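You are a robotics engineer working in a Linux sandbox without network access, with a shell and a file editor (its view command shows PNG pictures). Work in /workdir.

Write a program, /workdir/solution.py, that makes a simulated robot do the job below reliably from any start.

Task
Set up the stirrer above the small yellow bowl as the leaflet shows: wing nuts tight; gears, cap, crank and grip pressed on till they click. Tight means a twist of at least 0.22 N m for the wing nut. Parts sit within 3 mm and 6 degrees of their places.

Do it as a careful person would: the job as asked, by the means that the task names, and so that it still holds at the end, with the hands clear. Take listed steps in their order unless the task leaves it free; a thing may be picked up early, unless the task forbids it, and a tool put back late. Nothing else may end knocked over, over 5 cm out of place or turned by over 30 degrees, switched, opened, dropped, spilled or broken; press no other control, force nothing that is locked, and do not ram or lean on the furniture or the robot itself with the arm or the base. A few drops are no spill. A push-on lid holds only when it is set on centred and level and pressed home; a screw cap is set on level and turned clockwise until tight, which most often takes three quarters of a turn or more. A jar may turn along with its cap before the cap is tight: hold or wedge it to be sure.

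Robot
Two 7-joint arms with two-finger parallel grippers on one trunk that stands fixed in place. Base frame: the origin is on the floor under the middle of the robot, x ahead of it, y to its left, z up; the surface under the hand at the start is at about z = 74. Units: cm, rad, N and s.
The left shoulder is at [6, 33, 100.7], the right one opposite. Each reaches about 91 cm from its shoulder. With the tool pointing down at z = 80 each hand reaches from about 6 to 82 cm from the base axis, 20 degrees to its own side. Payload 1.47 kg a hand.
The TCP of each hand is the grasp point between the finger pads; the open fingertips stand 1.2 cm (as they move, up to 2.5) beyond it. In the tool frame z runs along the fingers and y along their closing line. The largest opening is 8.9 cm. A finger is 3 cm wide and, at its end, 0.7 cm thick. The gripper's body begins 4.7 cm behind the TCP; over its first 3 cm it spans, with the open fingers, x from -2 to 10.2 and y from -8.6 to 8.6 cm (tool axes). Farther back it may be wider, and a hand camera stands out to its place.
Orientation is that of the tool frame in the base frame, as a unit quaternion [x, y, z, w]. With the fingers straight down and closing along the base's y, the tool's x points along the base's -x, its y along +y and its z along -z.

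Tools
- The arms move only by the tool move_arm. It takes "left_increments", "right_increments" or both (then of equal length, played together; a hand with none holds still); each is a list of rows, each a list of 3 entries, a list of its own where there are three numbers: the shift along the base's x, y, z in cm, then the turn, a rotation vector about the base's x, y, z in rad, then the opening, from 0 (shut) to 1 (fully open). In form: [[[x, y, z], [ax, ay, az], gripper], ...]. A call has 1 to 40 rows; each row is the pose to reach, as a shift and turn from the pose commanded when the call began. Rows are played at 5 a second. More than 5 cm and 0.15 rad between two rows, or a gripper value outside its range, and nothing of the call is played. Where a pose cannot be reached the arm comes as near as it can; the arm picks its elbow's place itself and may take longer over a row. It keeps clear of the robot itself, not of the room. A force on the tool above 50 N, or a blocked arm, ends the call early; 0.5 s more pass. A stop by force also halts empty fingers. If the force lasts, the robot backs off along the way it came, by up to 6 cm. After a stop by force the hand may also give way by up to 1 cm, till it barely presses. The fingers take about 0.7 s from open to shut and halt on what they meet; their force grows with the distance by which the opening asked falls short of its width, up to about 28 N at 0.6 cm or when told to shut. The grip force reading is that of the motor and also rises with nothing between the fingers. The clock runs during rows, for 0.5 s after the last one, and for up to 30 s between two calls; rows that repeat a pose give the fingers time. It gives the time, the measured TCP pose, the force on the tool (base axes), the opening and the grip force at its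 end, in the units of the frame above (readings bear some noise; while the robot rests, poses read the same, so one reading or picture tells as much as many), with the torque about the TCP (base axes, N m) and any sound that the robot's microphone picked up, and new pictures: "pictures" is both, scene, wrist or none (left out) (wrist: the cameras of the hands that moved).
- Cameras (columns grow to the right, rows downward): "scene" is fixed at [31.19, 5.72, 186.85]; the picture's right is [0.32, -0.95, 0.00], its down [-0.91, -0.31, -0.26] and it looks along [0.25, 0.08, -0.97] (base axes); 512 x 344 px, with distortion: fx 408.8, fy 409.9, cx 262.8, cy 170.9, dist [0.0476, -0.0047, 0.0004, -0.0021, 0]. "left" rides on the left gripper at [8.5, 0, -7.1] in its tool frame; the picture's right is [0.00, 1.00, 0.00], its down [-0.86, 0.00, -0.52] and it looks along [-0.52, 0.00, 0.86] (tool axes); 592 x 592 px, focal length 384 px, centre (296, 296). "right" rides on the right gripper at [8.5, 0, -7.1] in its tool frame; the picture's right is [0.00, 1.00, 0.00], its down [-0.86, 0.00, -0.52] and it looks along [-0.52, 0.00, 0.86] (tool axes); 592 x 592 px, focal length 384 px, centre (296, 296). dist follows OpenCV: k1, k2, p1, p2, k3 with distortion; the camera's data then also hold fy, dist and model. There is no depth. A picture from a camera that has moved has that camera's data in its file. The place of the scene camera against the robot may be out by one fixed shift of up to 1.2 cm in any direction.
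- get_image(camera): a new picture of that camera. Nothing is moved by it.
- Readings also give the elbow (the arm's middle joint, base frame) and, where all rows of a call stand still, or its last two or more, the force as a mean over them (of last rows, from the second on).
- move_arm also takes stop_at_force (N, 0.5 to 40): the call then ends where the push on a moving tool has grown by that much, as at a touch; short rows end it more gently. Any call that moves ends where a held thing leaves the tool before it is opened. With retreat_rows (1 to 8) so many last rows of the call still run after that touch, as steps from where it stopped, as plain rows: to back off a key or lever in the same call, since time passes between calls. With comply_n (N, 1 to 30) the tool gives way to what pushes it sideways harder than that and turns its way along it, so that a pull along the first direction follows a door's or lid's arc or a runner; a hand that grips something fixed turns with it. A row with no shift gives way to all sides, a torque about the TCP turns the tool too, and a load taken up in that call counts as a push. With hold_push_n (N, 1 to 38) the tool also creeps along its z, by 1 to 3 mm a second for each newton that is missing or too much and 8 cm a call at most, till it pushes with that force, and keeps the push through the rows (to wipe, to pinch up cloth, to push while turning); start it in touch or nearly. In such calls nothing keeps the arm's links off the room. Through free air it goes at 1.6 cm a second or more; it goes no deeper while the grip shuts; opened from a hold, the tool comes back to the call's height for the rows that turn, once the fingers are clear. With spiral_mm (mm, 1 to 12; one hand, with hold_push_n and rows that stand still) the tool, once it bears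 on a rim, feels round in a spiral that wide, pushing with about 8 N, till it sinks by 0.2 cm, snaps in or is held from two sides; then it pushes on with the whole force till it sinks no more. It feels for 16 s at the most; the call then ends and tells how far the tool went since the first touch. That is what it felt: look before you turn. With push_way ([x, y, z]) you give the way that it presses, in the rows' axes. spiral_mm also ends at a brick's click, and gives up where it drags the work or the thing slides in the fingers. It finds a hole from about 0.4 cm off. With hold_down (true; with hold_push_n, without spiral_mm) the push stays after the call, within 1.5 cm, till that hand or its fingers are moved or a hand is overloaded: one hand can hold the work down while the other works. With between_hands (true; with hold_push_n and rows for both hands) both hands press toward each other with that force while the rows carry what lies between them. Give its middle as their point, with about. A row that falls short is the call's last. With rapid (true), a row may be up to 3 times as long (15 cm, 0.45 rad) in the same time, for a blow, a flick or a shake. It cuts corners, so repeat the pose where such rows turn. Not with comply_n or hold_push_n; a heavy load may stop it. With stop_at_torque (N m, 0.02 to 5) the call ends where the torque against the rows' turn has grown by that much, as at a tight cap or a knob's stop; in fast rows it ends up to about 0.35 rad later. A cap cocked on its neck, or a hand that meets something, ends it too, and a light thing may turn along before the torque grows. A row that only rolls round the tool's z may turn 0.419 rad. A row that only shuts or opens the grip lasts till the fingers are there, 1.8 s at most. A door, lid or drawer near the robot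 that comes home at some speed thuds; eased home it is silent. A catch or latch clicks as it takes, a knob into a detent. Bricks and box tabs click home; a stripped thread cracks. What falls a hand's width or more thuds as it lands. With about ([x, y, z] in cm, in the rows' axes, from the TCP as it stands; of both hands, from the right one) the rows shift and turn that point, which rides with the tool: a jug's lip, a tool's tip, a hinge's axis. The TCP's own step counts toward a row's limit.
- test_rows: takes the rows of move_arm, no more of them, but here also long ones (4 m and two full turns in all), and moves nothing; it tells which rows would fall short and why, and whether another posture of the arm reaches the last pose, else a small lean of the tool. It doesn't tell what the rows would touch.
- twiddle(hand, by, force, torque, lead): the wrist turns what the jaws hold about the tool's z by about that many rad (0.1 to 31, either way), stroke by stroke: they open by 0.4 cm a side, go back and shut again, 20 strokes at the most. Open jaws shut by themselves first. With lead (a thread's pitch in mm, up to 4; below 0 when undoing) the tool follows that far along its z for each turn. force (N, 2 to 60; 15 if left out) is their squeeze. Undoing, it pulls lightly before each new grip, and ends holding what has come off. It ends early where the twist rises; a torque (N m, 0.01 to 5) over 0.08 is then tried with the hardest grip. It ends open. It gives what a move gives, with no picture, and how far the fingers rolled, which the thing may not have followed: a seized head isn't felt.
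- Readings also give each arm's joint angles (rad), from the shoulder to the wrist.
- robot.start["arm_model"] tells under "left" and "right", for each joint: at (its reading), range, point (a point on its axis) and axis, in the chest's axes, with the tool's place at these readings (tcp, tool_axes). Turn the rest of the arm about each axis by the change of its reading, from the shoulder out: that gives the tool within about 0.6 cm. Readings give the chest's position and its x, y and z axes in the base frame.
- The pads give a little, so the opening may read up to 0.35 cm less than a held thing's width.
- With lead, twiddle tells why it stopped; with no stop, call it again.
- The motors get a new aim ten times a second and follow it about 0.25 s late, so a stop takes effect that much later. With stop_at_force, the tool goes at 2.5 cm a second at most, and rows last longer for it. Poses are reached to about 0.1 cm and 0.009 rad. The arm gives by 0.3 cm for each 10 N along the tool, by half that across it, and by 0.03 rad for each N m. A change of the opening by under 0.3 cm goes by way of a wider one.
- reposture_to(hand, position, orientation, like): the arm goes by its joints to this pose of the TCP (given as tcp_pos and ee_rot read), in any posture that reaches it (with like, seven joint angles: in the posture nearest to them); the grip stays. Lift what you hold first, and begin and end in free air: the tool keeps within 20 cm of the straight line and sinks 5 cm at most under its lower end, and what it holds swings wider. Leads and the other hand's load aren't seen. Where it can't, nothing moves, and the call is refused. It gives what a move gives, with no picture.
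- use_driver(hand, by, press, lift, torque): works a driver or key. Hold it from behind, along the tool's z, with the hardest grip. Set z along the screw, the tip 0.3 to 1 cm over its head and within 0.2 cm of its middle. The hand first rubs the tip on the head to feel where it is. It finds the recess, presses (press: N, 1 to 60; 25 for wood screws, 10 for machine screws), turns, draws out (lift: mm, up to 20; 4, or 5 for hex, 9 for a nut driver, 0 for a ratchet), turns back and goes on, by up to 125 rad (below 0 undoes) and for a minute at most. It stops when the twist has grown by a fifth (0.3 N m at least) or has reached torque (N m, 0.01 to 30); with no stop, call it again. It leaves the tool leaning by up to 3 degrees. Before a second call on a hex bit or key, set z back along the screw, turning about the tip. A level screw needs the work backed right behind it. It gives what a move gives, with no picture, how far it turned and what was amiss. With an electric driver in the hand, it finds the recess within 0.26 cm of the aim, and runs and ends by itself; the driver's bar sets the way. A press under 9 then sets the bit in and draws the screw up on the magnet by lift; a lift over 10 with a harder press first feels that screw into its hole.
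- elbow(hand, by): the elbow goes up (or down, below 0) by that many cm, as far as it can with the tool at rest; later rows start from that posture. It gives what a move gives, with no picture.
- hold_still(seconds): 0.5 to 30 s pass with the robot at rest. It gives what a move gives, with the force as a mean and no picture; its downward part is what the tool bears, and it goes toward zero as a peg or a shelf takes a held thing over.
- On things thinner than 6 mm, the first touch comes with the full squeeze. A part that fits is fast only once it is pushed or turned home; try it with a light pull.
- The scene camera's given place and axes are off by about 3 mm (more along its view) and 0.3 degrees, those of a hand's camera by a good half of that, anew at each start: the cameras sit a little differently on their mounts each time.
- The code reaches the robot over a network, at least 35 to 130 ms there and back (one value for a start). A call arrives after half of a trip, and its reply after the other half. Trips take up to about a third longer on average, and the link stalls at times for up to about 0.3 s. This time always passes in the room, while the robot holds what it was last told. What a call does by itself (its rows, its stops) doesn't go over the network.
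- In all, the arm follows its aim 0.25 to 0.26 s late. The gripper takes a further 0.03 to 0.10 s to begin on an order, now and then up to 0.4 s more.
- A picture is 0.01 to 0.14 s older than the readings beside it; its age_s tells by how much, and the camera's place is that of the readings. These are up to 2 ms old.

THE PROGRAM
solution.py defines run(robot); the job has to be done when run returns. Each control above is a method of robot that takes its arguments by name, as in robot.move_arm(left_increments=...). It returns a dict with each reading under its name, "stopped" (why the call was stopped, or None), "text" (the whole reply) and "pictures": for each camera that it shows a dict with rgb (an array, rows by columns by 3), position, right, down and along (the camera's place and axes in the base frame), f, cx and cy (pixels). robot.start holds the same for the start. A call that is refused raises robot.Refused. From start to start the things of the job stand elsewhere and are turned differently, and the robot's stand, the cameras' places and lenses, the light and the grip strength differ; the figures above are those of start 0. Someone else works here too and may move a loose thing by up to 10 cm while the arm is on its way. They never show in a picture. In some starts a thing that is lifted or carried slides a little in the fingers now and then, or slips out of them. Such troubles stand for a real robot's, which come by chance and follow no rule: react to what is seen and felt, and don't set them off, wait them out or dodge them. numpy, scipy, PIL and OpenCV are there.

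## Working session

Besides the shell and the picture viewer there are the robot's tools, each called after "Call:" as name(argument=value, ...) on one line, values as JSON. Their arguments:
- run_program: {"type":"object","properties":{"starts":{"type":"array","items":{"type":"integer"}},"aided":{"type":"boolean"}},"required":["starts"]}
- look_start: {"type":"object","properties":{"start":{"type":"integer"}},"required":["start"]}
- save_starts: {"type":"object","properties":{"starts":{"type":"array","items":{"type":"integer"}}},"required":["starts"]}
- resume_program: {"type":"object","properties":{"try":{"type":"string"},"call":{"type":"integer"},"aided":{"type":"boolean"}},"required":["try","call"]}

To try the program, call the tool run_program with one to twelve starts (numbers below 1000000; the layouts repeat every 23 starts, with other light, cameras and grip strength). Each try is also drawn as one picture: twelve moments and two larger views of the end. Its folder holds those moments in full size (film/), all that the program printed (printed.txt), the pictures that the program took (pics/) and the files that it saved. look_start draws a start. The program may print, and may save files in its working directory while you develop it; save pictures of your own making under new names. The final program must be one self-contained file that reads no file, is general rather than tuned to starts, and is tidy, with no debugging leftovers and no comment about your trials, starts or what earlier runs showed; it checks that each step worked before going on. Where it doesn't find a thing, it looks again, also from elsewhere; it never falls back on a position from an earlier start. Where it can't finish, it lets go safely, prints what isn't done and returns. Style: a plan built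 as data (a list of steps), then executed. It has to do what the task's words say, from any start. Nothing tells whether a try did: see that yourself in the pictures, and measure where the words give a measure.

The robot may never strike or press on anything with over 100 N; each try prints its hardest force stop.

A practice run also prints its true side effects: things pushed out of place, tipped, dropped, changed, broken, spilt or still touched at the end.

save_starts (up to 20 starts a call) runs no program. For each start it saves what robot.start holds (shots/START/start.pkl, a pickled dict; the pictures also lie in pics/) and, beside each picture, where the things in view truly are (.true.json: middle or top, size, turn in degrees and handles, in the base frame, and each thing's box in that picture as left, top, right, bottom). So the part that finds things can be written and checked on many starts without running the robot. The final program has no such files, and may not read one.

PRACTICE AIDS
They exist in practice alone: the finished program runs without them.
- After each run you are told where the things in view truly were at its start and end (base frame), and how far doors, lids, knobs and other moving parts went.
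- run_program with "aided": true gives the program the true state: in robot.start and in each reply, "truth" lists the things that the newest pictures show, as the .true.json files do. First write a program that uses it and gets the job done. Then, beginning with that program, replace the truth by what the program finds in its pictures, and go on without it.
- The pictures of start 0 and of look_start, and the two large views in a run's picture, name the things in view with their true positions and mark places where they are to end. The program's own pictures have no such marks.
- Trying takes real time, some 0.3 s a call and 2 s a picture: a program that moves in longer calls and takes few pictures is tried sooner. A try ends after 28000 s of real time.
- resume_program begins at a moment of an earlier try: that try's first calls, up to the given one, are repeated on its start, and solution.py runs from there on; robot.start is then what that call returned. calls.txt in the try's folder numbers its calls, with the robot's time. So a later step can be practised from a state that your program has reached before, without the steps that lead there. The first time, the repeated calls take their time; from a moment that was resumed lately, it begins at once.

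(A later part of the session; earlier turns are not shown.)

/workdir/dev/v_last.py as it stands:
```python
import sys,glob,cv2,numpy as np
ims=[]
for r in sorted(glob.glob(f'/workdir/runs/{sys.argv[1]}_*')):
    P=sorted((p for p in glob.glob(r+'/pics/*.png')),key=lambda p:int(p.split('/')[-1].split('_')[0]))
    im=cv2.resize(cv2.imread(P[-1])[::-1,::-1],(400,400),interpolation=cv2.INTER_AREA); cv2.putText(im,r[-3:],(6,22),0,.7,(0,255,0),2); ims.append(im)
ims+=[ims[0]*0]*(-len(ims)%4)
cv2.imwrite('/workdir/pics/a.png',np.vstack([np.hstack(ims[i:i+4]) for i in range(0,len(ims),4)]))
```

View /workdir/pics/a.png

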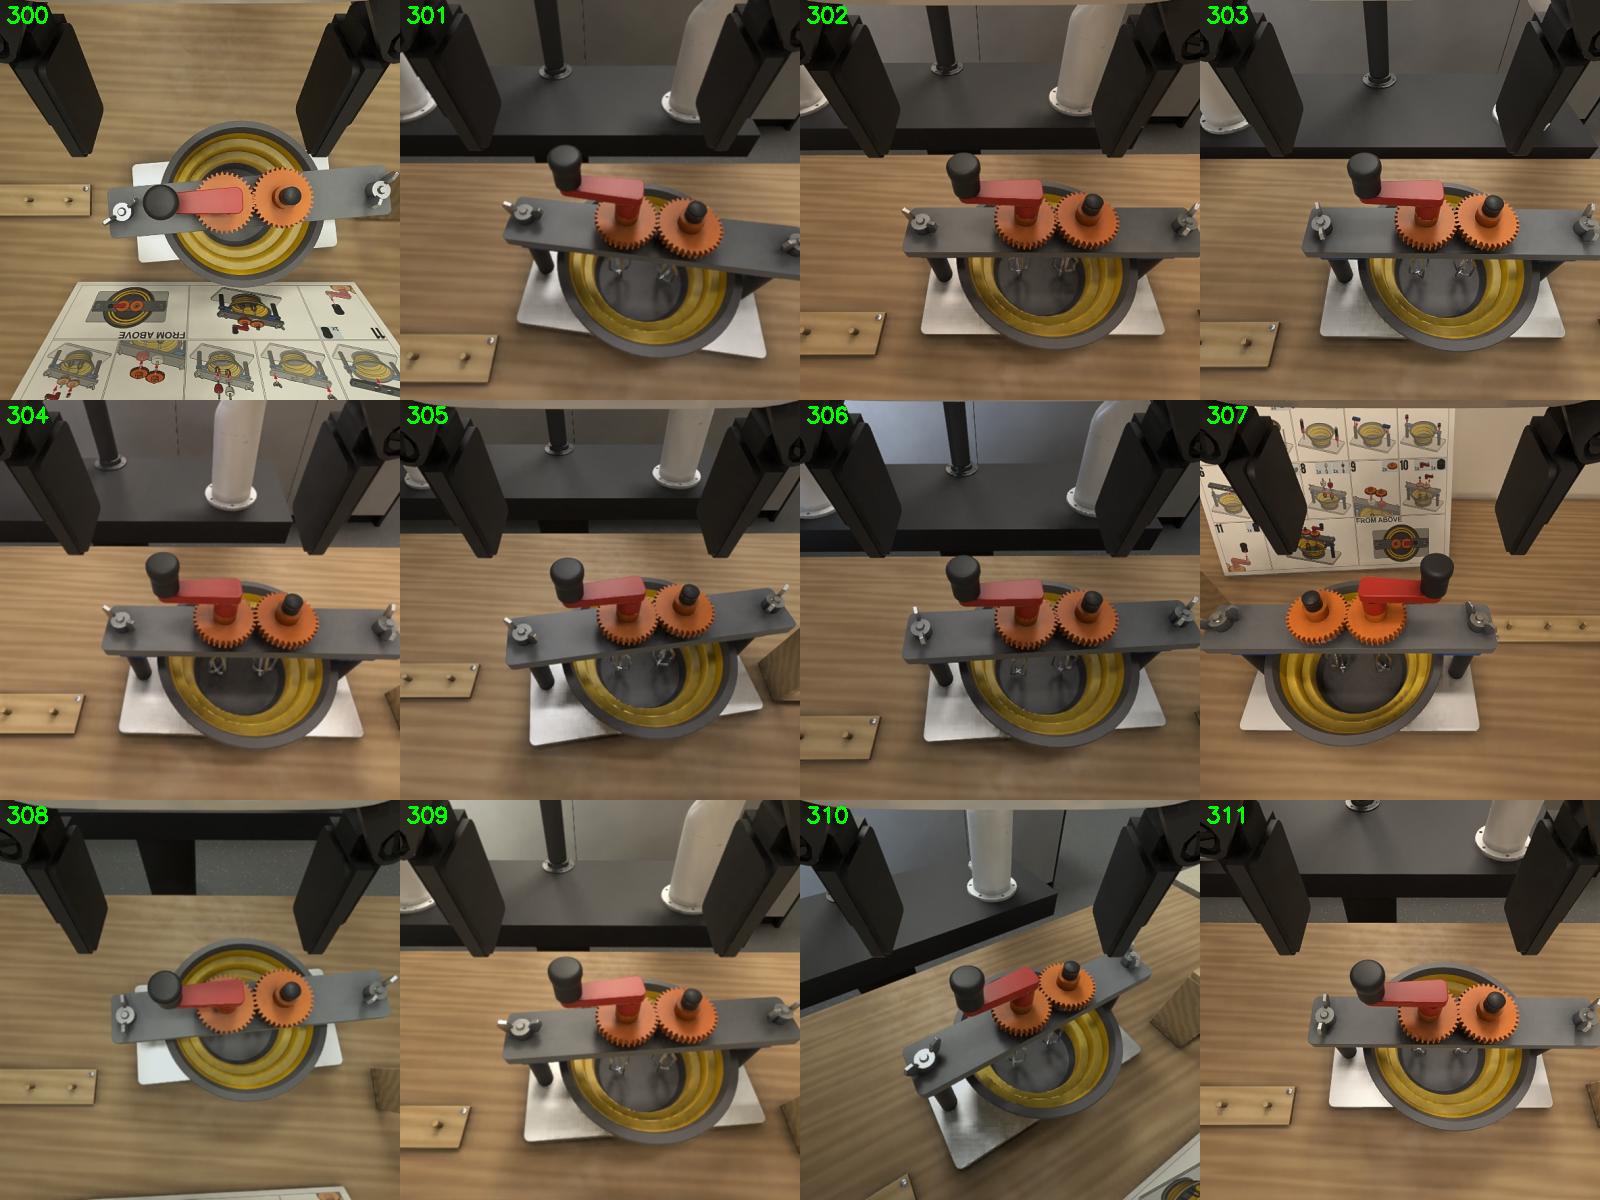

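Call:
run_program(starts=[312,313,314,315,316,317,318,319,320,321,322,323])

```text
start 312: the program ran to its end; ended at 1031 s after 536 calls; force stops 0; side effects: none; picture: runs/034_start312/film.png
truly, at the start (base frame, cm): stirrer base middle [53.0, 30.4, 81.7], turned -93.0 degrees; small folding bowl middle [40.8, 62.3, 78.1], turned 72.0 degrees; stirrer bridge middle [36.7, 31.3, 74.6], turned -89.0 degrees; red beater middle [65.0, 49.9, 75.7], turned -21.0 degrees; long pillar middle [30.1, -6.2, 78.1], turned -176.0 degrees; rim clamp middle [44.4, -20.5, 74.5], turned 66.0 degrees; short spacer middle [64.8, -4.6, 75.1], turned 172.0 degrees; white beater middle [67.3, 36.8, 75.7], turned 139.0 degrees; long pillar middle [42.5, 0.4, 78.1], turned -140.0 degrees; rim clamp middle [46.7, -10.0, 74.5], turned 10.0 degrees; short spacer middle [33.6, -13.1, 75.1], turned -90.0 degrees; wing nut middle [38.9, -4.9, 75.1], turned -31.0 degrees; wing nut middle [71.0, -13.1, 75.1], turned -159.0 degrees; beater gear middle [50.4, 6.7, 75.0], turned -134.0 degrees; beater gear middle [54.6, -22.0, 75.0], turned -156.0 degrees; spindle cap middle [51.5, 12.8, 74.7], turned 166.0 degrees
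truly, at the end (base frame, cm): stirrer base middle [52.9, 30.4, 81.7], turned -93.0 degrees; small folding bowl middle [52.9, 30.3, 79.5], turned -82.0 degrees; stirrer bridge middle [52.9, 30.4, 87.3], turned 87.0 degrees; red beater middle [52.7, 27.5, 84.9], turned -168.0 degrees; long pillar middle [53.5, 43.2, 79.5], turned -37.0 degrees; rim clamp middle [52.3, 18.8, 84.0], turned 88.0 degrees; white beater middle [53.0, 33.2, 84.4], turned 158.0 degrees; long pillar middle [52.2, 17.6, 79.5], turned -36.0 degrees; rim clamp middle [53.6, 41.9, 84.0], turned -93.0 degrees; short spacer middle [53.6, 43.1, 85.6], turned 18.0 degrees; wing nut middle [53.6, 43.2, 89.0], turned -22.0 degrees; wing nut middle [52.2, 17.6, 89.0], turned -162.0 degrees; beater gear middle [53.0, 33.2, 90.3], turned -72.0 degrees; beater gear middle [52.7, 27.5, 90.3], turned -96.0 degrees; spindle cap middle [53.0, 33.2, 92.1], turned -101.0 degrees; stirrer crank middle [52.6, 25.2, 93.5], turned -93.0 degrees
the stirrer is set up

start 313: the program ran to its end; ended at 1094 s after 577 calls; force stops 0; side effects: none; picture: runs/034_start313/film.png
truly, at the start (base frame, cm): stirrer base middle [50.0, 25.0, 81.7], turned -90.0 degrees; small folding bowl middle [43.0, 57.2, 78.1], turned 169.0 degrees; stirrer bridge middle [33.6, 26.5, 74.6], turned -91.0 degrees; red beater middle [65.7, 26.5, 75.7], turned -8.0 degrees; long pillar middle [62.1, 15.3, 78.1], turned 89.0 degrees; rim clamp middle [26.5, 19.1, 74.5], turned 83.0 degrees; short spacer middle [60.4, 21.0, 75.1], turned 174.0 degrees; white beater middle [66.1, 42.3, 75.7], turned -173.0 degrees; long pillar middle [39.5, 18.1, 78.1], turned -12.0 degrees; rim clamp middle [37.2, 6.0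, 74.5], turned 165.0 degrees; short spacer middle [32.9, -18.4, 75.1], turned -134.0 degrees; wing nut middle [45.2, 3.0, 75.1], turned 80.0 degrees; wing nut middle [69.1, -6.9, 75.1], turned -158.0 degrees; beater gear middle [69.2, 4.4, 75.0], turned 161.0 degrees; beater gear middle [53.6, -23.7, 75.0], turned -66.0 degrees; spindle cap middle [44.1, -12.0, 74.7], turned 142.0 degrees
truly, at the end (base frame, cm): stirrer base middle [50.0, 25.0, 81.7], turned -90.0 degrees; small folding bowl middle [50.0, 25.0, 79.5], turned 139.0 degrees; stirrer bridge middle [50.0, 24.9, 87.3], turned -90.0 degrees; long pillar middle [50.1, 37.9, 79.5], turned 33.0 degrees; long pillar middle [49.9, 12.2, 79.5], turned 54.0 degrees; wing nut middle [50.0, 37.8, 89.0], turned 131.0 degrees; wing nut middle [50.0, 12.2, 89.0], turned -155.0 degrees; beater gear middle [50.0, 27.7, 90.3], turned -174.0 degrees; beater gear middle [49.9, 22.1, 90.3], turned -24.0 degrees; spindle cap middle [50.0, 27.7, 92.1], turned 133.0 degrees; stirrer crank middle [49.9, 19.8, 93.5], turned -90.0 degrees; crank grip middle [49.9, 17.1, 95.7], turned -107.0 degrees
cap: the fingers missed the cap
the stirrer is set up

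start 314: the program ran to its end; ended at 1135 s after 613 calls; force stops 0; side effects: none; picture: runs/034_start314/film.png
truly, at the start (base frame, cm): stirrer base middle [54.3, 18.9, 81.7], turned -90.0 degrees; small folding bowl middle [44.2, 59.1, 78.1], turned 159.0 degrees; stirrer bridge middle [38.6, 13.1, 74.6], turned -82.0 degrees; red beater middle [75.6, 42.5, 75.7], turned 100.0 degrees; long pillar middle [29.7, 2.6, 78.1], turned -93.0 degrees; rim clamp middle [78.7, -17.1, 74.5], turned 74.0 degrees; short spacer middle [70.7, 7.5, 75.1], turned -168.0 degrees; white beater middle [74.0, 31.5, 75.7], turned 144.0 degrees; long pillar middle [58.2, -7.2, 78.1], turned -109.0 degrees; rim clamp middle [36.9, -19.9, 74.5], turned 131.0 degrees; short spacer middle [38.4, -13.8, 75.1], turned -58.0 degrees; wing nut middle [68.9, 1.0, 75.1], turned 14.0 degrees; wing nut middle [76.3, -9.6, 75.1], turned 150.0 degrees; beater gear middle [44.3, -31.1, 75.0], turned -121.0 degrees; beater gear middle [49.5, -2.1, 75.0], turned 157.0 degrees; spindle cap middle [45.5, -21.0, 74.7], turned 105.0 degrees
truly, at the end (base frame, cm): stirrer base middle [54.2, 18.9, 81.7], turned -89.0 degrees; small folding bowl middle [54.3, 18.9, 79.5], turned 117.0 degrees; stirrer bridge middle [54.3, 18.9, 87.3], turned 91.0 degrees; wing nut middle [54.1, 31.7, 89.0], turned -32.0 degrees; wing nut middle [54.4, 6.1, 89.0], turned 67.0 degrees; beater gear middle [54.4, 16.2, 90.3], turned 144.0 degrees; beater gear middle [54.3, 21.7, 90.3], turned 146.0 degrees; spindle cap middle [54.3, 21.7, 92.1], turned 150.0 degrees; stirrer crank middle [54.4, 13.8, 93.5], turned -88.0 degrees; crank grip middle [54.6, 11.2, 95.7], turned -175.0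 degrees
white beater: the place is out of reach
crank: the crank slipped out
the stirrer is set up

start 315: the program ran to its end; ended at 1065 s after 550 calls; force stops 0; side effects: none; picture: runs/034_start315/film.png
truly, at the start (base frame, cm): stirrer base middle [51.6, 27.1, 81.7], turned 89.0 degrees; small folding bowl middle [47.7, 65.5, 78.1], turned -104.0 degrees; stirrer bridge middle [34.2, 26.7, 74.6], turned -91.0 degrees; red beater middle [70.8, 29.2, 75.7], turned 146.0 degrees; long pillar middle [47.4, -28.2, 78.1], turned -167.0 degrees; rim clamp middle [76.0, -6.0, 74.5], turned -9.0 degrees; short spacer middle [73.4, -14.6, 75.1], turned 46.0 degrees; white beater middle [71.9, 42.6, 75.7], turned 154.0 degrees; long pillar middle [68.9, 3.6, 78.1], turned -96.0 degrees; rim clamp middle [65.8, 15.0, 74.5], turned 11.0 degrees; short spacer middle [48.0, -5.4, 75.1], turned 150.0 degrees; wing nut middle [61.9, -24.1, 75.1], turned 136.0 degrees; wing nut middle [30.4, 1.1, 75.1], turned -93.0 degrees; beater gear middle [40.9, 1.1, 75.0], turned -40.0 degrees; beater gear middle [53.2, 3.5, 75.0], turned -124.0 degrees; spindle cap middle [69.5, -3.9, 74.7], turned -62.0 degrees
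truly, at the end (base frame, cm): stirrer base middle [51.6, 27.1, 81.7], turned 89.0 degrees; small folding bowl middle [51.6, 26.9, 79.5], turned 171.0 degrees; stirrer bridge middle [51.6, 27.1, 87.3], turned 89.0 degrees; red beater middle [51.6, 24.2, 84.9], turned 132.0 degrees; white beater middle [51.8, 29.9, 84.4], turned -118.0 degrees; long pillar middle [51.9, 39.9, 79.5], turned -116.0 degrees; rim clamp middle [51.9, 38.7, 84.0], turned -91.0 degrees; short spacer middle [51.9, 39.9, 85.6], turned -147.0 degrees; wing nut middle [51.3, 14.3, 89.0], turned -169.0 degrees; wing nut middle [51.9, 39.9, 89.0], turned -28.0 degrees; beater gear middle [51.6, 24.2, 90.3], turned -12.0 degrees; beater gear middle [51.8, 29.9, 90.3], turned -165.0 degrees; spindle cap middle [51.8, 29.9, 92.1], turned -134.0 degrees; stirrer crank middle [51.5, 21.9, 93.5], turned -93.0 degrees; crank grip middle [51.3, 19.2, 95.7], turned -68.0 degrees
red beater: the red beater slipped out
the stirrer is set up

start 316: the program ran to its end; ended at 1181 s after 656 calls; force stops 0; side effects: none; picture: runs/034_start316/film.png
truly, at the start (base frame, cm): stirrer base middle [54.7, 21.9, 81.7], turned 87.0 degrees; small folding bowl middle [45.8, 51.7, 78.1], turned -1.0 degrees; stirrer bridge middle [36.6, 23.5, 74.6], turned -92.0 degrees; red beater middle [69.5, 23.5, 75.8], turned -179.0 degrees; long pillar middle [70.1, 8.1, 78.1], turned 75.0 degrees; rim clamp middle [78.0, -11.0, 74.5], turned 138.0 degrees; short spacer middle [65.9, 13.1, 75.1], turned 169.0 degrees; white beater middle [63.9, 66.6, 75.6], turned 164.0 degrees; long pillar middle [71.5, -12.6, 75.0], turned -60.0 degrees; rim clamp middle [53.7, -22.7, 74.5], turned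 88.0 degrees; short spacer middle [34.8, -24.7, 75.1], turned -144.0 degrees; wing nut middle [34.0, -12.6, 75.1], turned -18.0 degrees; wing nut middle [58.7, -31.6, 75.1], turned -23.0 degrees; beater gear middle [41.5, -2.2, 75.0], turned -98.0 degrees; beater gear middle [43.9, -14.7, 75.0], turned -31.0 degrees; spindle cap middle [34.1, -3.9, 74.7], turned -178.0 degrees
truly, at the end (base frame, cm): stirrer base middle [54.7, 21.8, 81.7], turned 87.0 degrees; small folding bowl middle [54.7, 22.0, 79.5], turned -52.0 degrees; stirrer bridge middle [54.8, 21.8, 87.3], turned -93.0 degrees; red beater middle [54.6, 19.1, 84.9], turned -100.0 degrees; long pillar middle [55.5, 34.6, 79.5], turned -163.0 degrees; rim clamp middle [54.1, 10.4, 84.0], turned 87.0 degrees; white beater middle [54.9, 24.6, 84.4], turned -117.0 degrees; long pillar middle [54.0, 9.0, 79.5], turned -130.0 degrees; rim clamp middle [55.4, 33.4, 84.0], turned -93.0 degrees; wing nut middle [55.4, 34.6, 89.0], turned -35.0 degrees; wing nut middle [54.0, 9.1, 89.0], turned 18.0 degrees; beater gear middle [54.6, 19.1, 90.3], turned -83.0 degrees; beater gear middle [54.9, 24.6, 90.3], turned 5.0 degrees; spindle cap middle [54.9, 24.6, 92.1], turned -140.0 degrees; stirrer crank middle [54.6, 16.7, 93.5], turned -91.0 degrees; crank grip middle [54.6, 14.1, 95.7], turned 99.0 degrees
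white beater: the white beater has moved in the fingers
white beater: the fingers missed the white beater
crank: the crank slipped out
the stirrer is set up

start 317: the program ran to its end; ended at 1058 s after 578 calls; force stops 0; side effects: none; picture: runs/034_start317/film.png
truly, at the start (base frame, cm): stirrer base middle [64.1, 23.6, 81.7], turned 90.0 degrees; small folding bowl middle [45.5, 56.4, 78.1], turned -113.0 degrees; stirrer bridge middle [42.2, 25.6, 74.6], turned -97.0 degrees; red beater middle [67.3, 65.6, 75.7], turned 114.0 degrees; long pillar middle [57.5, -7.6, 78.1], turned 139.0 degrees; rim clamp middle [51.6, -1.2, 74.5], turned -121.0 degrees; short spacer middle [42.1, -6.7, 75.1], turned -26.0 degrees; white beater middle [73.6, 45.8, 75.7], turned -2.0 degrees; long pillar middle [47.6, -14.9, 78.1], turned -96.0 degrees; rim clamp middle [41.7, 4.4, 74.5], turned 65.0 degrees; short spacer middle [50.3, 10.8, 75.1], turned 43.0 degrees; wing nut middle [74.1, -4.1, 75.1], turned 103.0 degrees; wing nut middle [56.9, -13.2, 75.1], turned -154.0 degrees; beater gear middle [44.2, -26.6, 75.0], turned -72.0 degrees; beater gear middle [57.1, -20.9, 75.0], turned 1.0 degrees; spindle cap middle [79.2, -14.9, 74.7], turned -146.0 degrees
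truly, at the end (base frame, cm): stirrer base middle [64.0, 23.6, 81.7], turned 90.0 degrees; small folding bowl middle [64.0, 23.7, 79.5], turned -116.0 degrees; stirrer bridge middle [64.0, 23.7, 87.3], turned -90.0 degrees; red beater middle [64.0, 21.0, 84.9], turned -150.0 degrees; long pillar middle [64.0, 36.4, 79.5], turned 112.0 degrees; white beater middle [64.1, 26.5, 84.4], turned 92.0 degrees; long pillar middle [64.0, 10.8, 79.5], turned -108.0 degrees; wing nut middle [64.0, 10.8, 89.0], turned 137.0 degrees; wing nut middle [64.0, 36.4, 89.0], turned 170.0 degrees; beater gear middle [64.0, 21.0, 90.3], turned -36.0 degrees; beater gear middle [64.1, 26.5, 90.3], turned 47.0 degrees; spindle cap middle [64.1, 26.5, 92.1], turned -137.0 degrees; stirrer crank middle [64.1, 18.6, 93.5], turned -88.0 degrees; crank grip middle [64.2, 16.0, 95.7], turned -137.0 degrees
left wing nut: the fingers missed the wing nut
the stirrer is set up

start 318: the program ran to its end; ended at 1119 s after 606 calls; force stops 0; side effects: none; picture: runs/034_start318/film.png
truly, at the start (base frame, cm): stirrer base middle [50.0, 20.0, 81.7], turned -90.0 degrees; small folding bowl middle [39.8, 52.6, 78.1], turned -172.0 degrees; stirrer bridge middle [31.9, 20.8, 74.6], turned -85.0 degrees; red beater middle [63.8, 56.5, 75.8], turned -21.0 degrees; long pillar middle [42.5, -1.7, 78.1], turned 108.0 degrees; rim clamp middle [62.5, 4.6, 74.5], turned 144.0 degrees; short spacer middle [37.8, -4.5, 75.1], turned 179.0 degrees; white beater middle [53.3, 66.5, 75.7], turned -175.0 degrees; long pillar middle [29.5, -19.6, 78.1], turned 146.0 degrees; rim clamp middle [34.0, -12.7, 74.5], turned 25.0 degrees; short spacer middle [57.5, -31.0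, 75.1], turned -21.0 degrees; wing nut middle [50.3, -21.1, 75.1], turned -77.0 degrees; wing nut middle [44.4, -19.9, 75.1], turned 75.0 degrees; beater gear middle [28.8, 0.2, 75.0], turned -115.0 degrees; beater gear middle [43.8, -8.9, 75.0], turned 90.0 degrees; spindle cap middle [33.8, -6.7, 74.7], turned -176.0 degrees
truly, at the end (base frame, cm): stirrer base middle [49.9, 20.0, 81.7], turned -89.0 degrees; small folding bowl middle [49.7, 19.9, 79.5], turned 68.0 degrees; stirrer bridge middle [49.9, 20.0, 87.3], turned 91.0 degrees; red beater middle [49.9, 17.2, 84.9], turned -40.0 degrees; long pillar middle [49.9, 32.9, 79.5], turned -152.0 degrees; rim clamp middle [49.9, 31.5, 84.0], turned -90.0 degrees; white beater middle [49.8, 22.8, 84.4], turned -82.0 degrees; long pillar middle [50.1, 7.3, 79.5], turned 113.0 degrees; rim clamp middle [50.1, 8.5, 84.0], turned 91.0 degrees; wing nut middle [50.1, 7.2, 89.0], turned -128.0 degrees; wing nut middle [49.8, 32.8, 89.0], turned 141.0 degrees; beater gear middle [49.9, 17.2, 90.3], turned -99.0 degrees; beater gear middle [49.8, 22.8, 90.3], turned 109.0 degrees; spindle cap middle [49.8, 22.8, 92.1], turned -128.0 degrees; stirrer crank middle [49.9, 14.8, 93.5], turned -90.0 degrees; crank grip middle [50.0, 12.2, 95.7], turned 107.0 degrees
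right spacer: the fingers missed the spacer
the stirrer is set up

start 319: the program ran to its end; ended at 1030 s after 551 calls; force stops 0; side effects: none; picture: runs/034_start319/film.png
truly, at the start (base frame, cm): stirrer base middle [50.0, 30.0, 81.7], turned -90.0 degrees; small folding bowl middle [39.1, 63.6, 78.1], turned -51.0 degrees; stirrer bridge middle [33.6, 30.5, 74.6], turned -87.0 degrees; red beater middle [58.2, 73.6, 75.7], turned -96.0 degrees; long pillar middle [46.6, 4.2, 79.1], turned 49.0 degrees; rim clamp middle [45.7, 5.5, 74.5], turned -92.0 degrees; short spacer middle [26.8, 22.6, 75.1], turned -154.0 degrees; white beater middle [37.3, 41.3, 77.1], turned -84.0 degrees; long pillar middle [44.0, -1.9, 78.1], turned -153.0 degrees; rim clamp middle [61.4, 28.4, 74.5], turned -99.0 degrees; short spacer middle [64.6, 0.2, 75.1], turned 78.0 degrees; wing nut middle [30.9, -5.0, 75.1], turned -40.0 degrees; wing nut middle [33.0, -17.3, 75.1], turned 163.0 degrees; beater gear middle [36.6, 5.5, 75.0], turned -163.0 degrees; beater gear middle [52.1, -21.1, 75.0], turned -88.0 degrees; spindle cap middle [29.2, -12.1, 74.7], turned -136.0 degrees
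truly, at the end (base frame, cm): stirrer base middle [49.9, 30.0, 81.7], turned -90.0 degrees; small folding bowl middle [49.9, 30.1, 79.5], turned -110.0 degrees; stirrer bridge middle [50.0, 30.0, 87.3], turned -90.0 degrees; red beater middle [50.0, 27.3, 84.9], turned -84.0 degrees; long pillar middle [49.9, 42.8, 79.5], turned 177.0 degrees; rim clamp middle [50.0, 41.5, 84.0], turned -90.0 degrees; white beater middle [50.0, 32.9, 84.4], turned -169.0 degrees; long pillar middle [50.0, 17.2, 79.5], turned 130.0 degrees; rim clamp middle [49.9, 18.4, 84.0], turned 92.0 degrees; wing nut middle [49.9, 42.8, 89.0], turned -18.0 degrees; wing nut middle [49.9, 17.2, 89.0], turned 145.0 degrees; beater gear middle [50.0, 32.9, 90.3], turned -129.0 degrees; beater gear middle [50.0, 27.3, 90.3], turned -111.0 degrees; spindle cap middle [50.0, 32.9, 92.1], turned -91.0 degrees; stirrer crank middle [50.1, 24.9, 93.5], turned -89.0 degrees; crank grip middle [50.1, 22.3, 95.7], turned -10.0 degrees
the stirrer is set up

start 320: the program ran to its end; ended at 1333 s after 720 calls; force stops 0; side effects: none; picture: runs/034_start320/film.png
truly, at the start (base frame, cm): stirrer base middle [50.0, 20.0, 81.7], turned -90.0 degrees; small folding bowl middle [41.7, 50.9, 78.1], turned 81.0 degrees; stirrer bridge middle [34.0, 20.0, 74.6], turned -90.0 degrees; red beater middle [60.6, 57.8, 75.7], turned 14.0 degrees; long pillar middle [45.7, -20.7, 78.1], turned 166.0 degrees; rim clamp middle [44.9, -5.7, 74.5], turned -93.0 degrees; short spacer middle [72.5, -12.0, 75.1], turned 47.0 degrees; white beater middle [35.9, 34.3, 76.3], turned 120.0 degrees; long pillar middle [49.1, -13.2, 78.1], turned -64.0 degrees; rim clamp middle [30.9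, -20.3, 74.5], turned -157.0 degrees; short spacer middle [62.2, 13.2, 75.1], turned 136.0 degrees; wing nut middle [27.7, -5.9, 75.1], turned -85.0 degrees; wing nut middle [65.5, -2.4, 75.1], turned 165.0 degrees; beater gear middle [34.9, -6.8, 75.0], turned 22.0 degrees; beater gear middle [46.2, -27.8, 75.0], turned 39.0 degrees; spindle cap middle [51.0, -7.7, 74.7], turned -94.0 degrees
truly, at the end (base frame, cm): stirrer base middle [50.0, 20.0, 81.7], turned -90.0 degrees; small folding bowl middle [50.0, 20.0, 79.5], turned 36.0 degrees; stirrer bridge middle [49.9, 20.0, 87.3], turned 90.0 degrees; red beater middle [49.9, 17.2, 84.9], turned -166.0 degrees; long pillar middle [50.0, 7.3, 79.5], turned 109.0 degrees; rim clamp middle [50.0, 8.5, 84.0], turned 89.0 degrees; white beater middle [49.9, 22.7, 84.4], turned -150.0 degrees; long pillar middle [49.9, 32.9, 79.5], turned 1.0 degrees; rim clamp middle [50.1, 31.5, 84.0], turned -90.0 degrees; wing nut middle [50.0, 32.8, 89.0], turned -40.0 degrees; wing nut middle [49.9, 7.2, 89.0], turned 124.0 degrees; beater gear middle [49.9, 22.7, 90.3], turned 37.0 degrees; beater gear middle [49.9, 17.2, 90.3], turned -48.0 degrees; spindle cap middle [49.9, 22.7, 92.1], turned -84.0 degrees; stirrer crank middle [49.9, 14.9, 93.5], turned -90.0 degrees; crank grip middle [50.0, 12.2, 95.7], turned 149.0 degrees
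the stirrer is set up

start 321: the program ran to its end; ended at 1326 s after 697 calls; force stops 0; side effects: none; picture: runs/034_start321/film.png
truly, at the start (base frame, cm): stirrer base middle [60.0, 10.0, 81.7], turned -90.0 degrees; small folding bowl middle [46.1, 45.2, 78.1], turned -57.0 degrees; stirrer bridge middle [46.1, 8.9, 74.6], turned -84.0 degrees; red beater middle [75.8, 31.6, 75.7], turned 6.0 degrees; long pillar middle [75.3, 10.9, 78.1], turned 134.0 degrees; rim clamp middle [54.8, -22.5, 74.5], turned -9.0 degrees; short spacer middle [54.9, -11.1, 75.1], turned 74.0 degrees; white beater middle [77.1, 41.9, 75.8], turned 23.0 degrees; long pillar middle [59.5, -13.2, 78.1], turned 34.0 degrees; rim clamp middle [60.8, -32.6, 74.5], turned 101.0 degrees; short spacer middle [39.0, -1.6, 75.1], turned 59.0 degrees; wing nut middle [73.9, -13.8, 75.1], turned 155.0 degrees; wing nut middle [49.4, -28.4, 75.1], turned -148.0 degrees; beater gear middle [45.7, -18.1, 75.0], turned -43.0 degrees; beater gear middle [40.5, -37.6, 75.0], turned 34.0 degrees; spindle cap middle [36.7, -10.5, 74.7], turned -37.0 degrees
truly, at the end (base frame, cm): stirrer base middle [59.9, 10.0, 81.7], turned -90.0 degrees; small folding bowl middle [59.8, 10.0, 79.5], turned -70.0 degrees; stirrer bridge middle [59.9, 10.0, 87.3], turned -90.0 degrees; red beater middle [59.9, 7.2, 84.9], turned -73.0 degrees; long pillar middle [59.9, -2.7, 79.5], turned 113.0 degrees; rim clamp middle [59.8, -1.4, 84.0], turned 91.0 degrees; short spacer middle [60.0, -2.8, 85.6], turned 81.0 degrees; wing nut middle [59.9, -2.8, 89.0], turned 165.0 degrees; wing nut middle [59.9, 22.8, 89.0], turned 149.0 degrees; beater gear middle [59.9, 12.8, 90.3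], turned -51.0 degrees; beater gear middle [59.9, 7.2, 90.3], turned -172.0 degrees; spindle cap middle [59.9, 12.8, 92.1], turned 6.0 degrees; stirrer crank middle [59.9, 4.9, 93.5], turned -90.0 degrees; crank grip middle [59.9, 2.2, 95.7], turned 161.0 degrees
right gear: the gear is not where it was
the stirrer is set up

start 322: the program ran to its end; ended at 1214 s after 640 calls; force stops 0; side effects: none; picture: runs/034_start322/film.png
truly, at the start (base frame, cm): stirrer base middle [66.4, 17.7, 81.7], turned -88.0 degrees; small folding bowl middle [53.0, 51.7, 78.1], turned 80.0 degrees; stirrer bridge middle [52.3, 15.0, 74.6], turned 94.0 degrees; red beater middle [74.4, 59.7, 75.7], turned -103.0 degrees; long pillar middle [59.3, -10.5, 78.1], turned -44.0 degrees; rim clamp middle [44.9, -22.7, 74.5], turned -117.0 degrees; short spacer middle [50.5, -18.4, 75.1], turned 61.0 degrees; white beater middle [82.8, 48.3, 75.7], turned 130.0 degrees; long pillar middle [78.4, -7.3, 78.1], turned -162.0 degrees; rim clamp middle [73.0, -34.3, 74.5], turned 87.0 degrees; short spacer middle [51.4, -13.6, 75.1], turned 2.0 degrees; wing nut middle [61.7, -25.8, 75.1], turned 17.0 degrees; wing nut middle [68.1, -12.7, 75.1], turned 38.0 degrees; beater gear middle [44.0, -12.7, 75.0], turned -99.0 degrees; beater gear middle [48.1, -36.1, 75.0], turned -137.0 degrees; spindle cap middle [63.2, -4.5, 74.7], turned 31.0 degrees
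truly, at the end (base frame, cm): stirrer base middle [66.4, 17.7, 81.7], turned -88.0 degrees; small folding bowl middle [66.3, 17.6, 79.5], turned 22.0 degrees; stirrer bridge middle [66.4, 17.6, 87.3], turned 92.0 degrees; red beater middle [66.4, 14.8, 84.9], turned -161.0 degrees; long pillar middle [65.8, 30.4, 79.5], turned -76.0 degrees; rim clamp middle [65.9, 29.1, 84.0], turned -88.0 degrees; white beater middle [66.2, 20.3, 84.4], turned -124.0 degrees; rim clamp middle [66.9, 6.1, 84.0], turned 92.0 degrees; short spacer middle [65.8, 30.4, 85.6], turned 67.0 degrees; wing nut middle [66.9, 4.9, 89.0], turned -59.0 degrees; wing nut middle [65.8, 30.5, 89.0], turned -37.0 degrees; beater gear middle [66.2, 20.3, 90.3], turned -38.0 degrees; beater gear middle [66.4, 14.8, 90.3], turned 176.0 degrees; spindle cap middle [66.2, 20.3, 92.1], turned 57.0 degrees; stirrer crank middle [66.6, 12.5, 93.5], turned -86.0 degrees; crank grip middle [66.7, 9.8, 95.7], turned -9.0 degrees
the stirrer is set up

start 323: the program ran to its end; ended at 1234 s after 632 calls; force stops 0; side effects: none; picture: runs/034_start323/film.png
truly, at the start (base frame, cm): stirrer base middle [62.9, 22.0, 81.7], turned -85.0 degrees; small folding bowl middle [44.5, 55.1, 78.1], turned 139.0 degrees; stirrer bridge middle [34.4, 20.9, 74.6], turned -90.0 degrees; red beater middle [71.0, 51.3, 75.7], turned -91.0 degrees; long pillar middle [72.9, -13.4, 78.1], turned -120.0 degrees; rim clamp middle [71.1, -6.2, 74.5], turned -156.0 degrees; short spacer middle [40.3, -23.9, 75.1], turned -117.0 degrees; white beater middle [46.3, 36.7, 75.7], turned 5.0 degrees; long pillar middle [63.0, -26.8, 75.0], turned -178.0 degrees; rim clamp middle [52.6, 1.0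, 74.5], turned 70.0 degrees; short spacer middle [41.2, 8.9, 75.1], turned -166.0 degrees; wing nut middle [46.0, 23.0, 75.1], turned 92.0 degrees; wing nut middle [69.8, 1.5, 75.1], turned -70.0 degrees; beater gear middle [47.3, 15.8, 75.0], turned 97.0 degrees; beater gear middle [41.2, 1.0, 75.0], turned 155.0 degrees; spindle cap middle [34.5, -25.6, 74.7], turned -116.0 degrees
truly, at the end (base frame, cm): stirrer base middle [62.8, 22.0, 81.7], turned -85.0 degrees; small folding bowl middle [62.9, 22.1, 79.5], turned 117.0 degrees; stirrer bridge middle [62.8, 22.1, 87.3], turned -85.0 degrees; long pillar middle [61.7, 34.7, 79.5], turned -125.0 degrees; white beater middle [62.6, 24.8, 84.4], turned 28.0 degrees; rim clamp middle [61.8, 33.5, 84.0], turned -86.0 degrees; wing nut middle [61.7, 34.8, 89.0], turned 15.0 degrees; wing nut middle [64.0, 9.3, 89.0], turned -55.0 degrees; beater gear middle [63.1, 19.4, 90.3], turned 101.0 degrees; beater gear middle [62.6, 24.8, 90.3], turned 141.0 degrees; spindle cap middle [62.6, 24.8, 92.1], turned -67.0 degrees; stirrer crank middle [63.3, 17.0, 93.5], turned -86.0 degrees
left rim clamp: the fingers missed the rim clamp
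right spacer: the spacer slipped out
red beater: the left arm was stopped: stopped in row 3 (left hand): the force on the tool changed by as much as was asked; the commanded pose now lies on the row's line, as far along as the tool got
crank: the crank slipped out
the stirrer is set up
```

```bash
cd /workdir; python dev/v_last.py 034; grep -h -i 'force\|hardest' runs/03[34]_*/printed.txt | cut -c1-120 | sort | uniq -c
```

```text
      1 red beater: the left arm was stopped: stopped in row 3 (left hand): the force on the tool changed by as much as was aske
      1 red beater: the left arm was stopped: stopped in row 4 (left hand): the force on the tool changed by as much as was aske
```

View /workdir/pics/a.png

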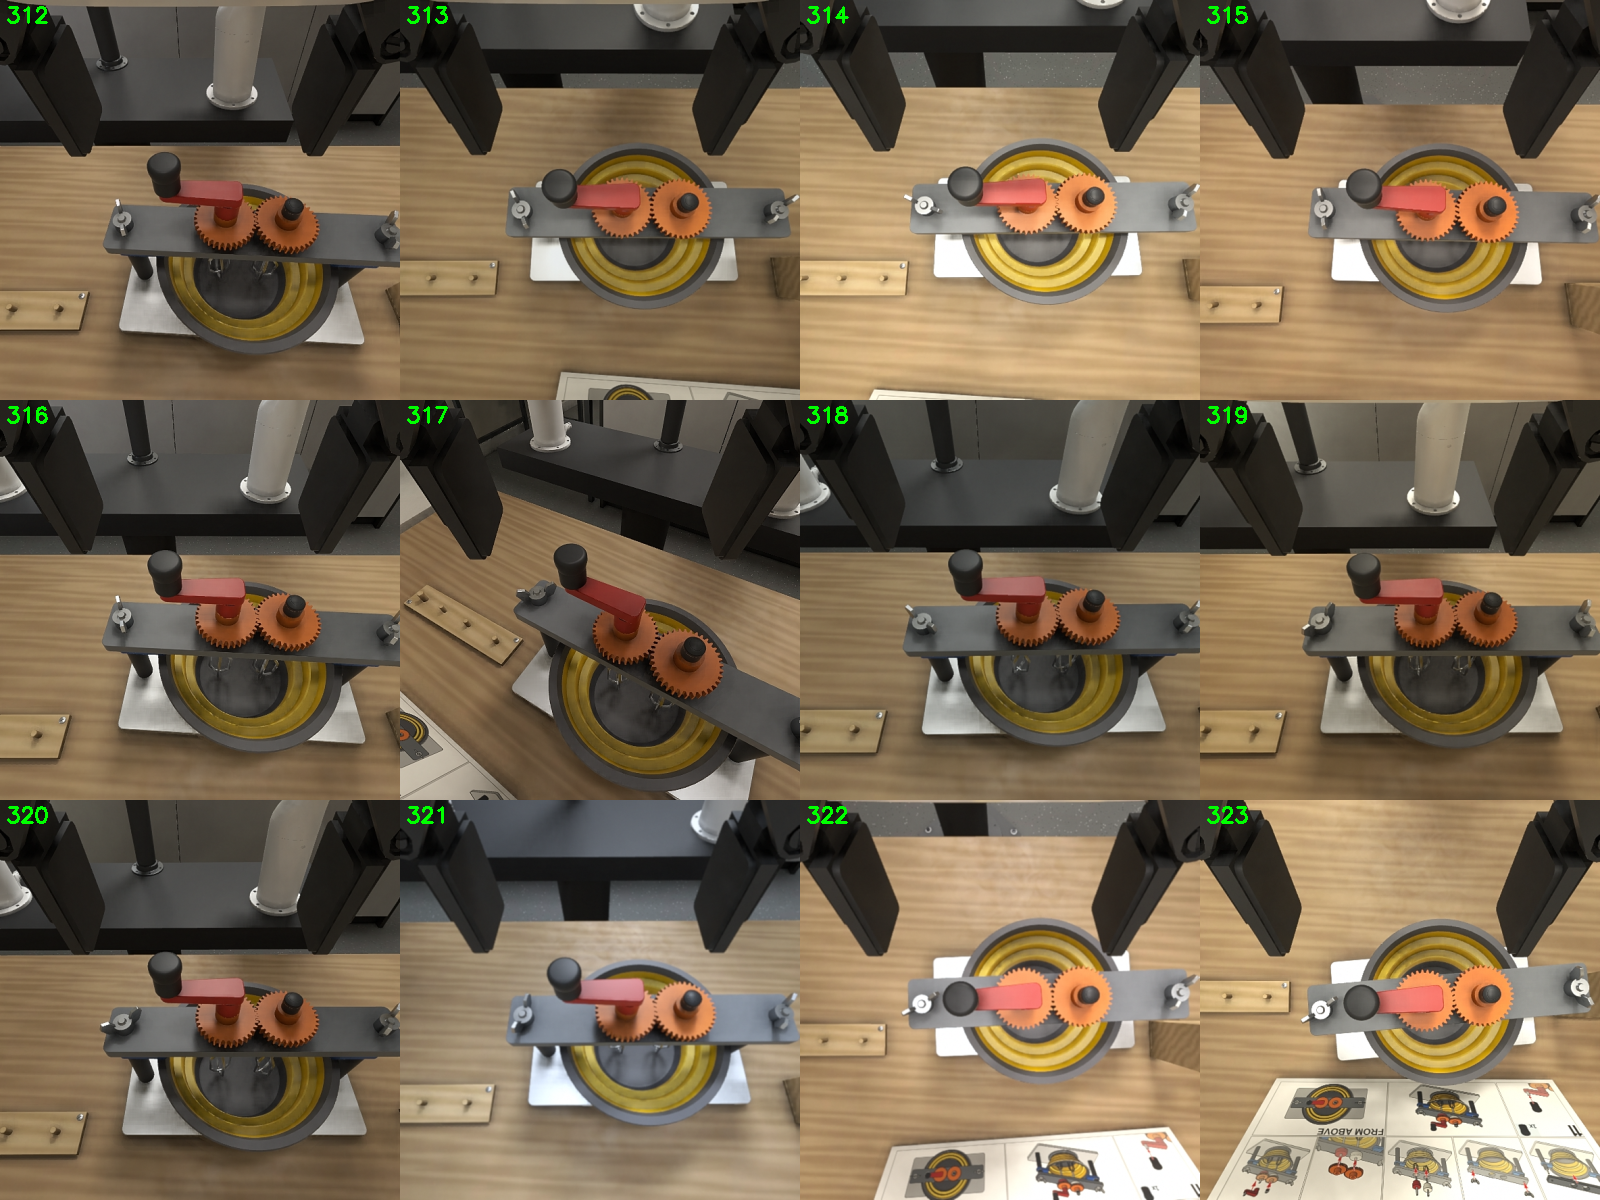

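```bash
cd /workdir; cat dev/build.sh; dev/build.sh; tail -c 600 solution.py; head -5 dev/x_1.py; grep -n 'RESUME\|LAST\b' solution.py | head
```

```text
#!/bin/bash
# build.sh [run step [last]] : dev build
cd /workdir; { cat src/*.py; if [ -n "$1" ] && [ "$1" != - ]; then echo "RESUME=('$1',$2)"; else echo "RESUME=None"; fi; echo "LAST=${3:-99}; SHORT=[$SHORT]"; cat dev/x_trace.py dev/x_1.py; } > solution.py
python -m pyflakes solution.py 2>/dev/null | head; python -c "import ast;ast.parse(open('/workdir/solution.py').read())"
urn k<LAST and _perform(w,step)
Worker.perform=perform
def run(robot):
    robot=Counted(robot)
    try:
        if not RESUME: return _run(robot)
        w=restore(f'/workdir/runs/{RESUME[0]}/cp{RESUME[1]:02d}.pkl',robot); pickle.dump({a.name:a.camera_offset for a in w.arms},open('offsets.pkl','wb'))
        w.plan[:]=make_plan()
        if 'PRE' in globals(): PRE(w)
        while (step:=w.next_step()):
            if not w.perform(step): print('not done',step.name); break
        w.withdraw()
    except Exception as e:
        log('!!',traceback.format_exc()[-900:]); _print('CRASH',repr(e))
def layout(robot):
    P={i:pickle.load(open(f'/workdir/dev/pos.pkl','rb'))[i] for i in range(23)}
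    return min(P,key=lambda i:np.linalg.norm(np.subtract(P[i],robot.start['left_tcp_pos']+robot.start['right_tcp_pos'])))
_run,_perform=run,Worker.perform
def perform(w,step):
2435:RESUME=None
2436:LAST=99; SHORT=[]
2526:    return k<LAST and _perform(w,step)
2531:        if not RESUME: return _run(robot)
2532:        w=restore(f'/workdir/runs/{RESUME[0]}/cp{RESUME[1]:02d}.pkl',robot); pickle.dump({a.name:a.camera_offset for a in w.arms},open('offsets.pkl','wb'))
```

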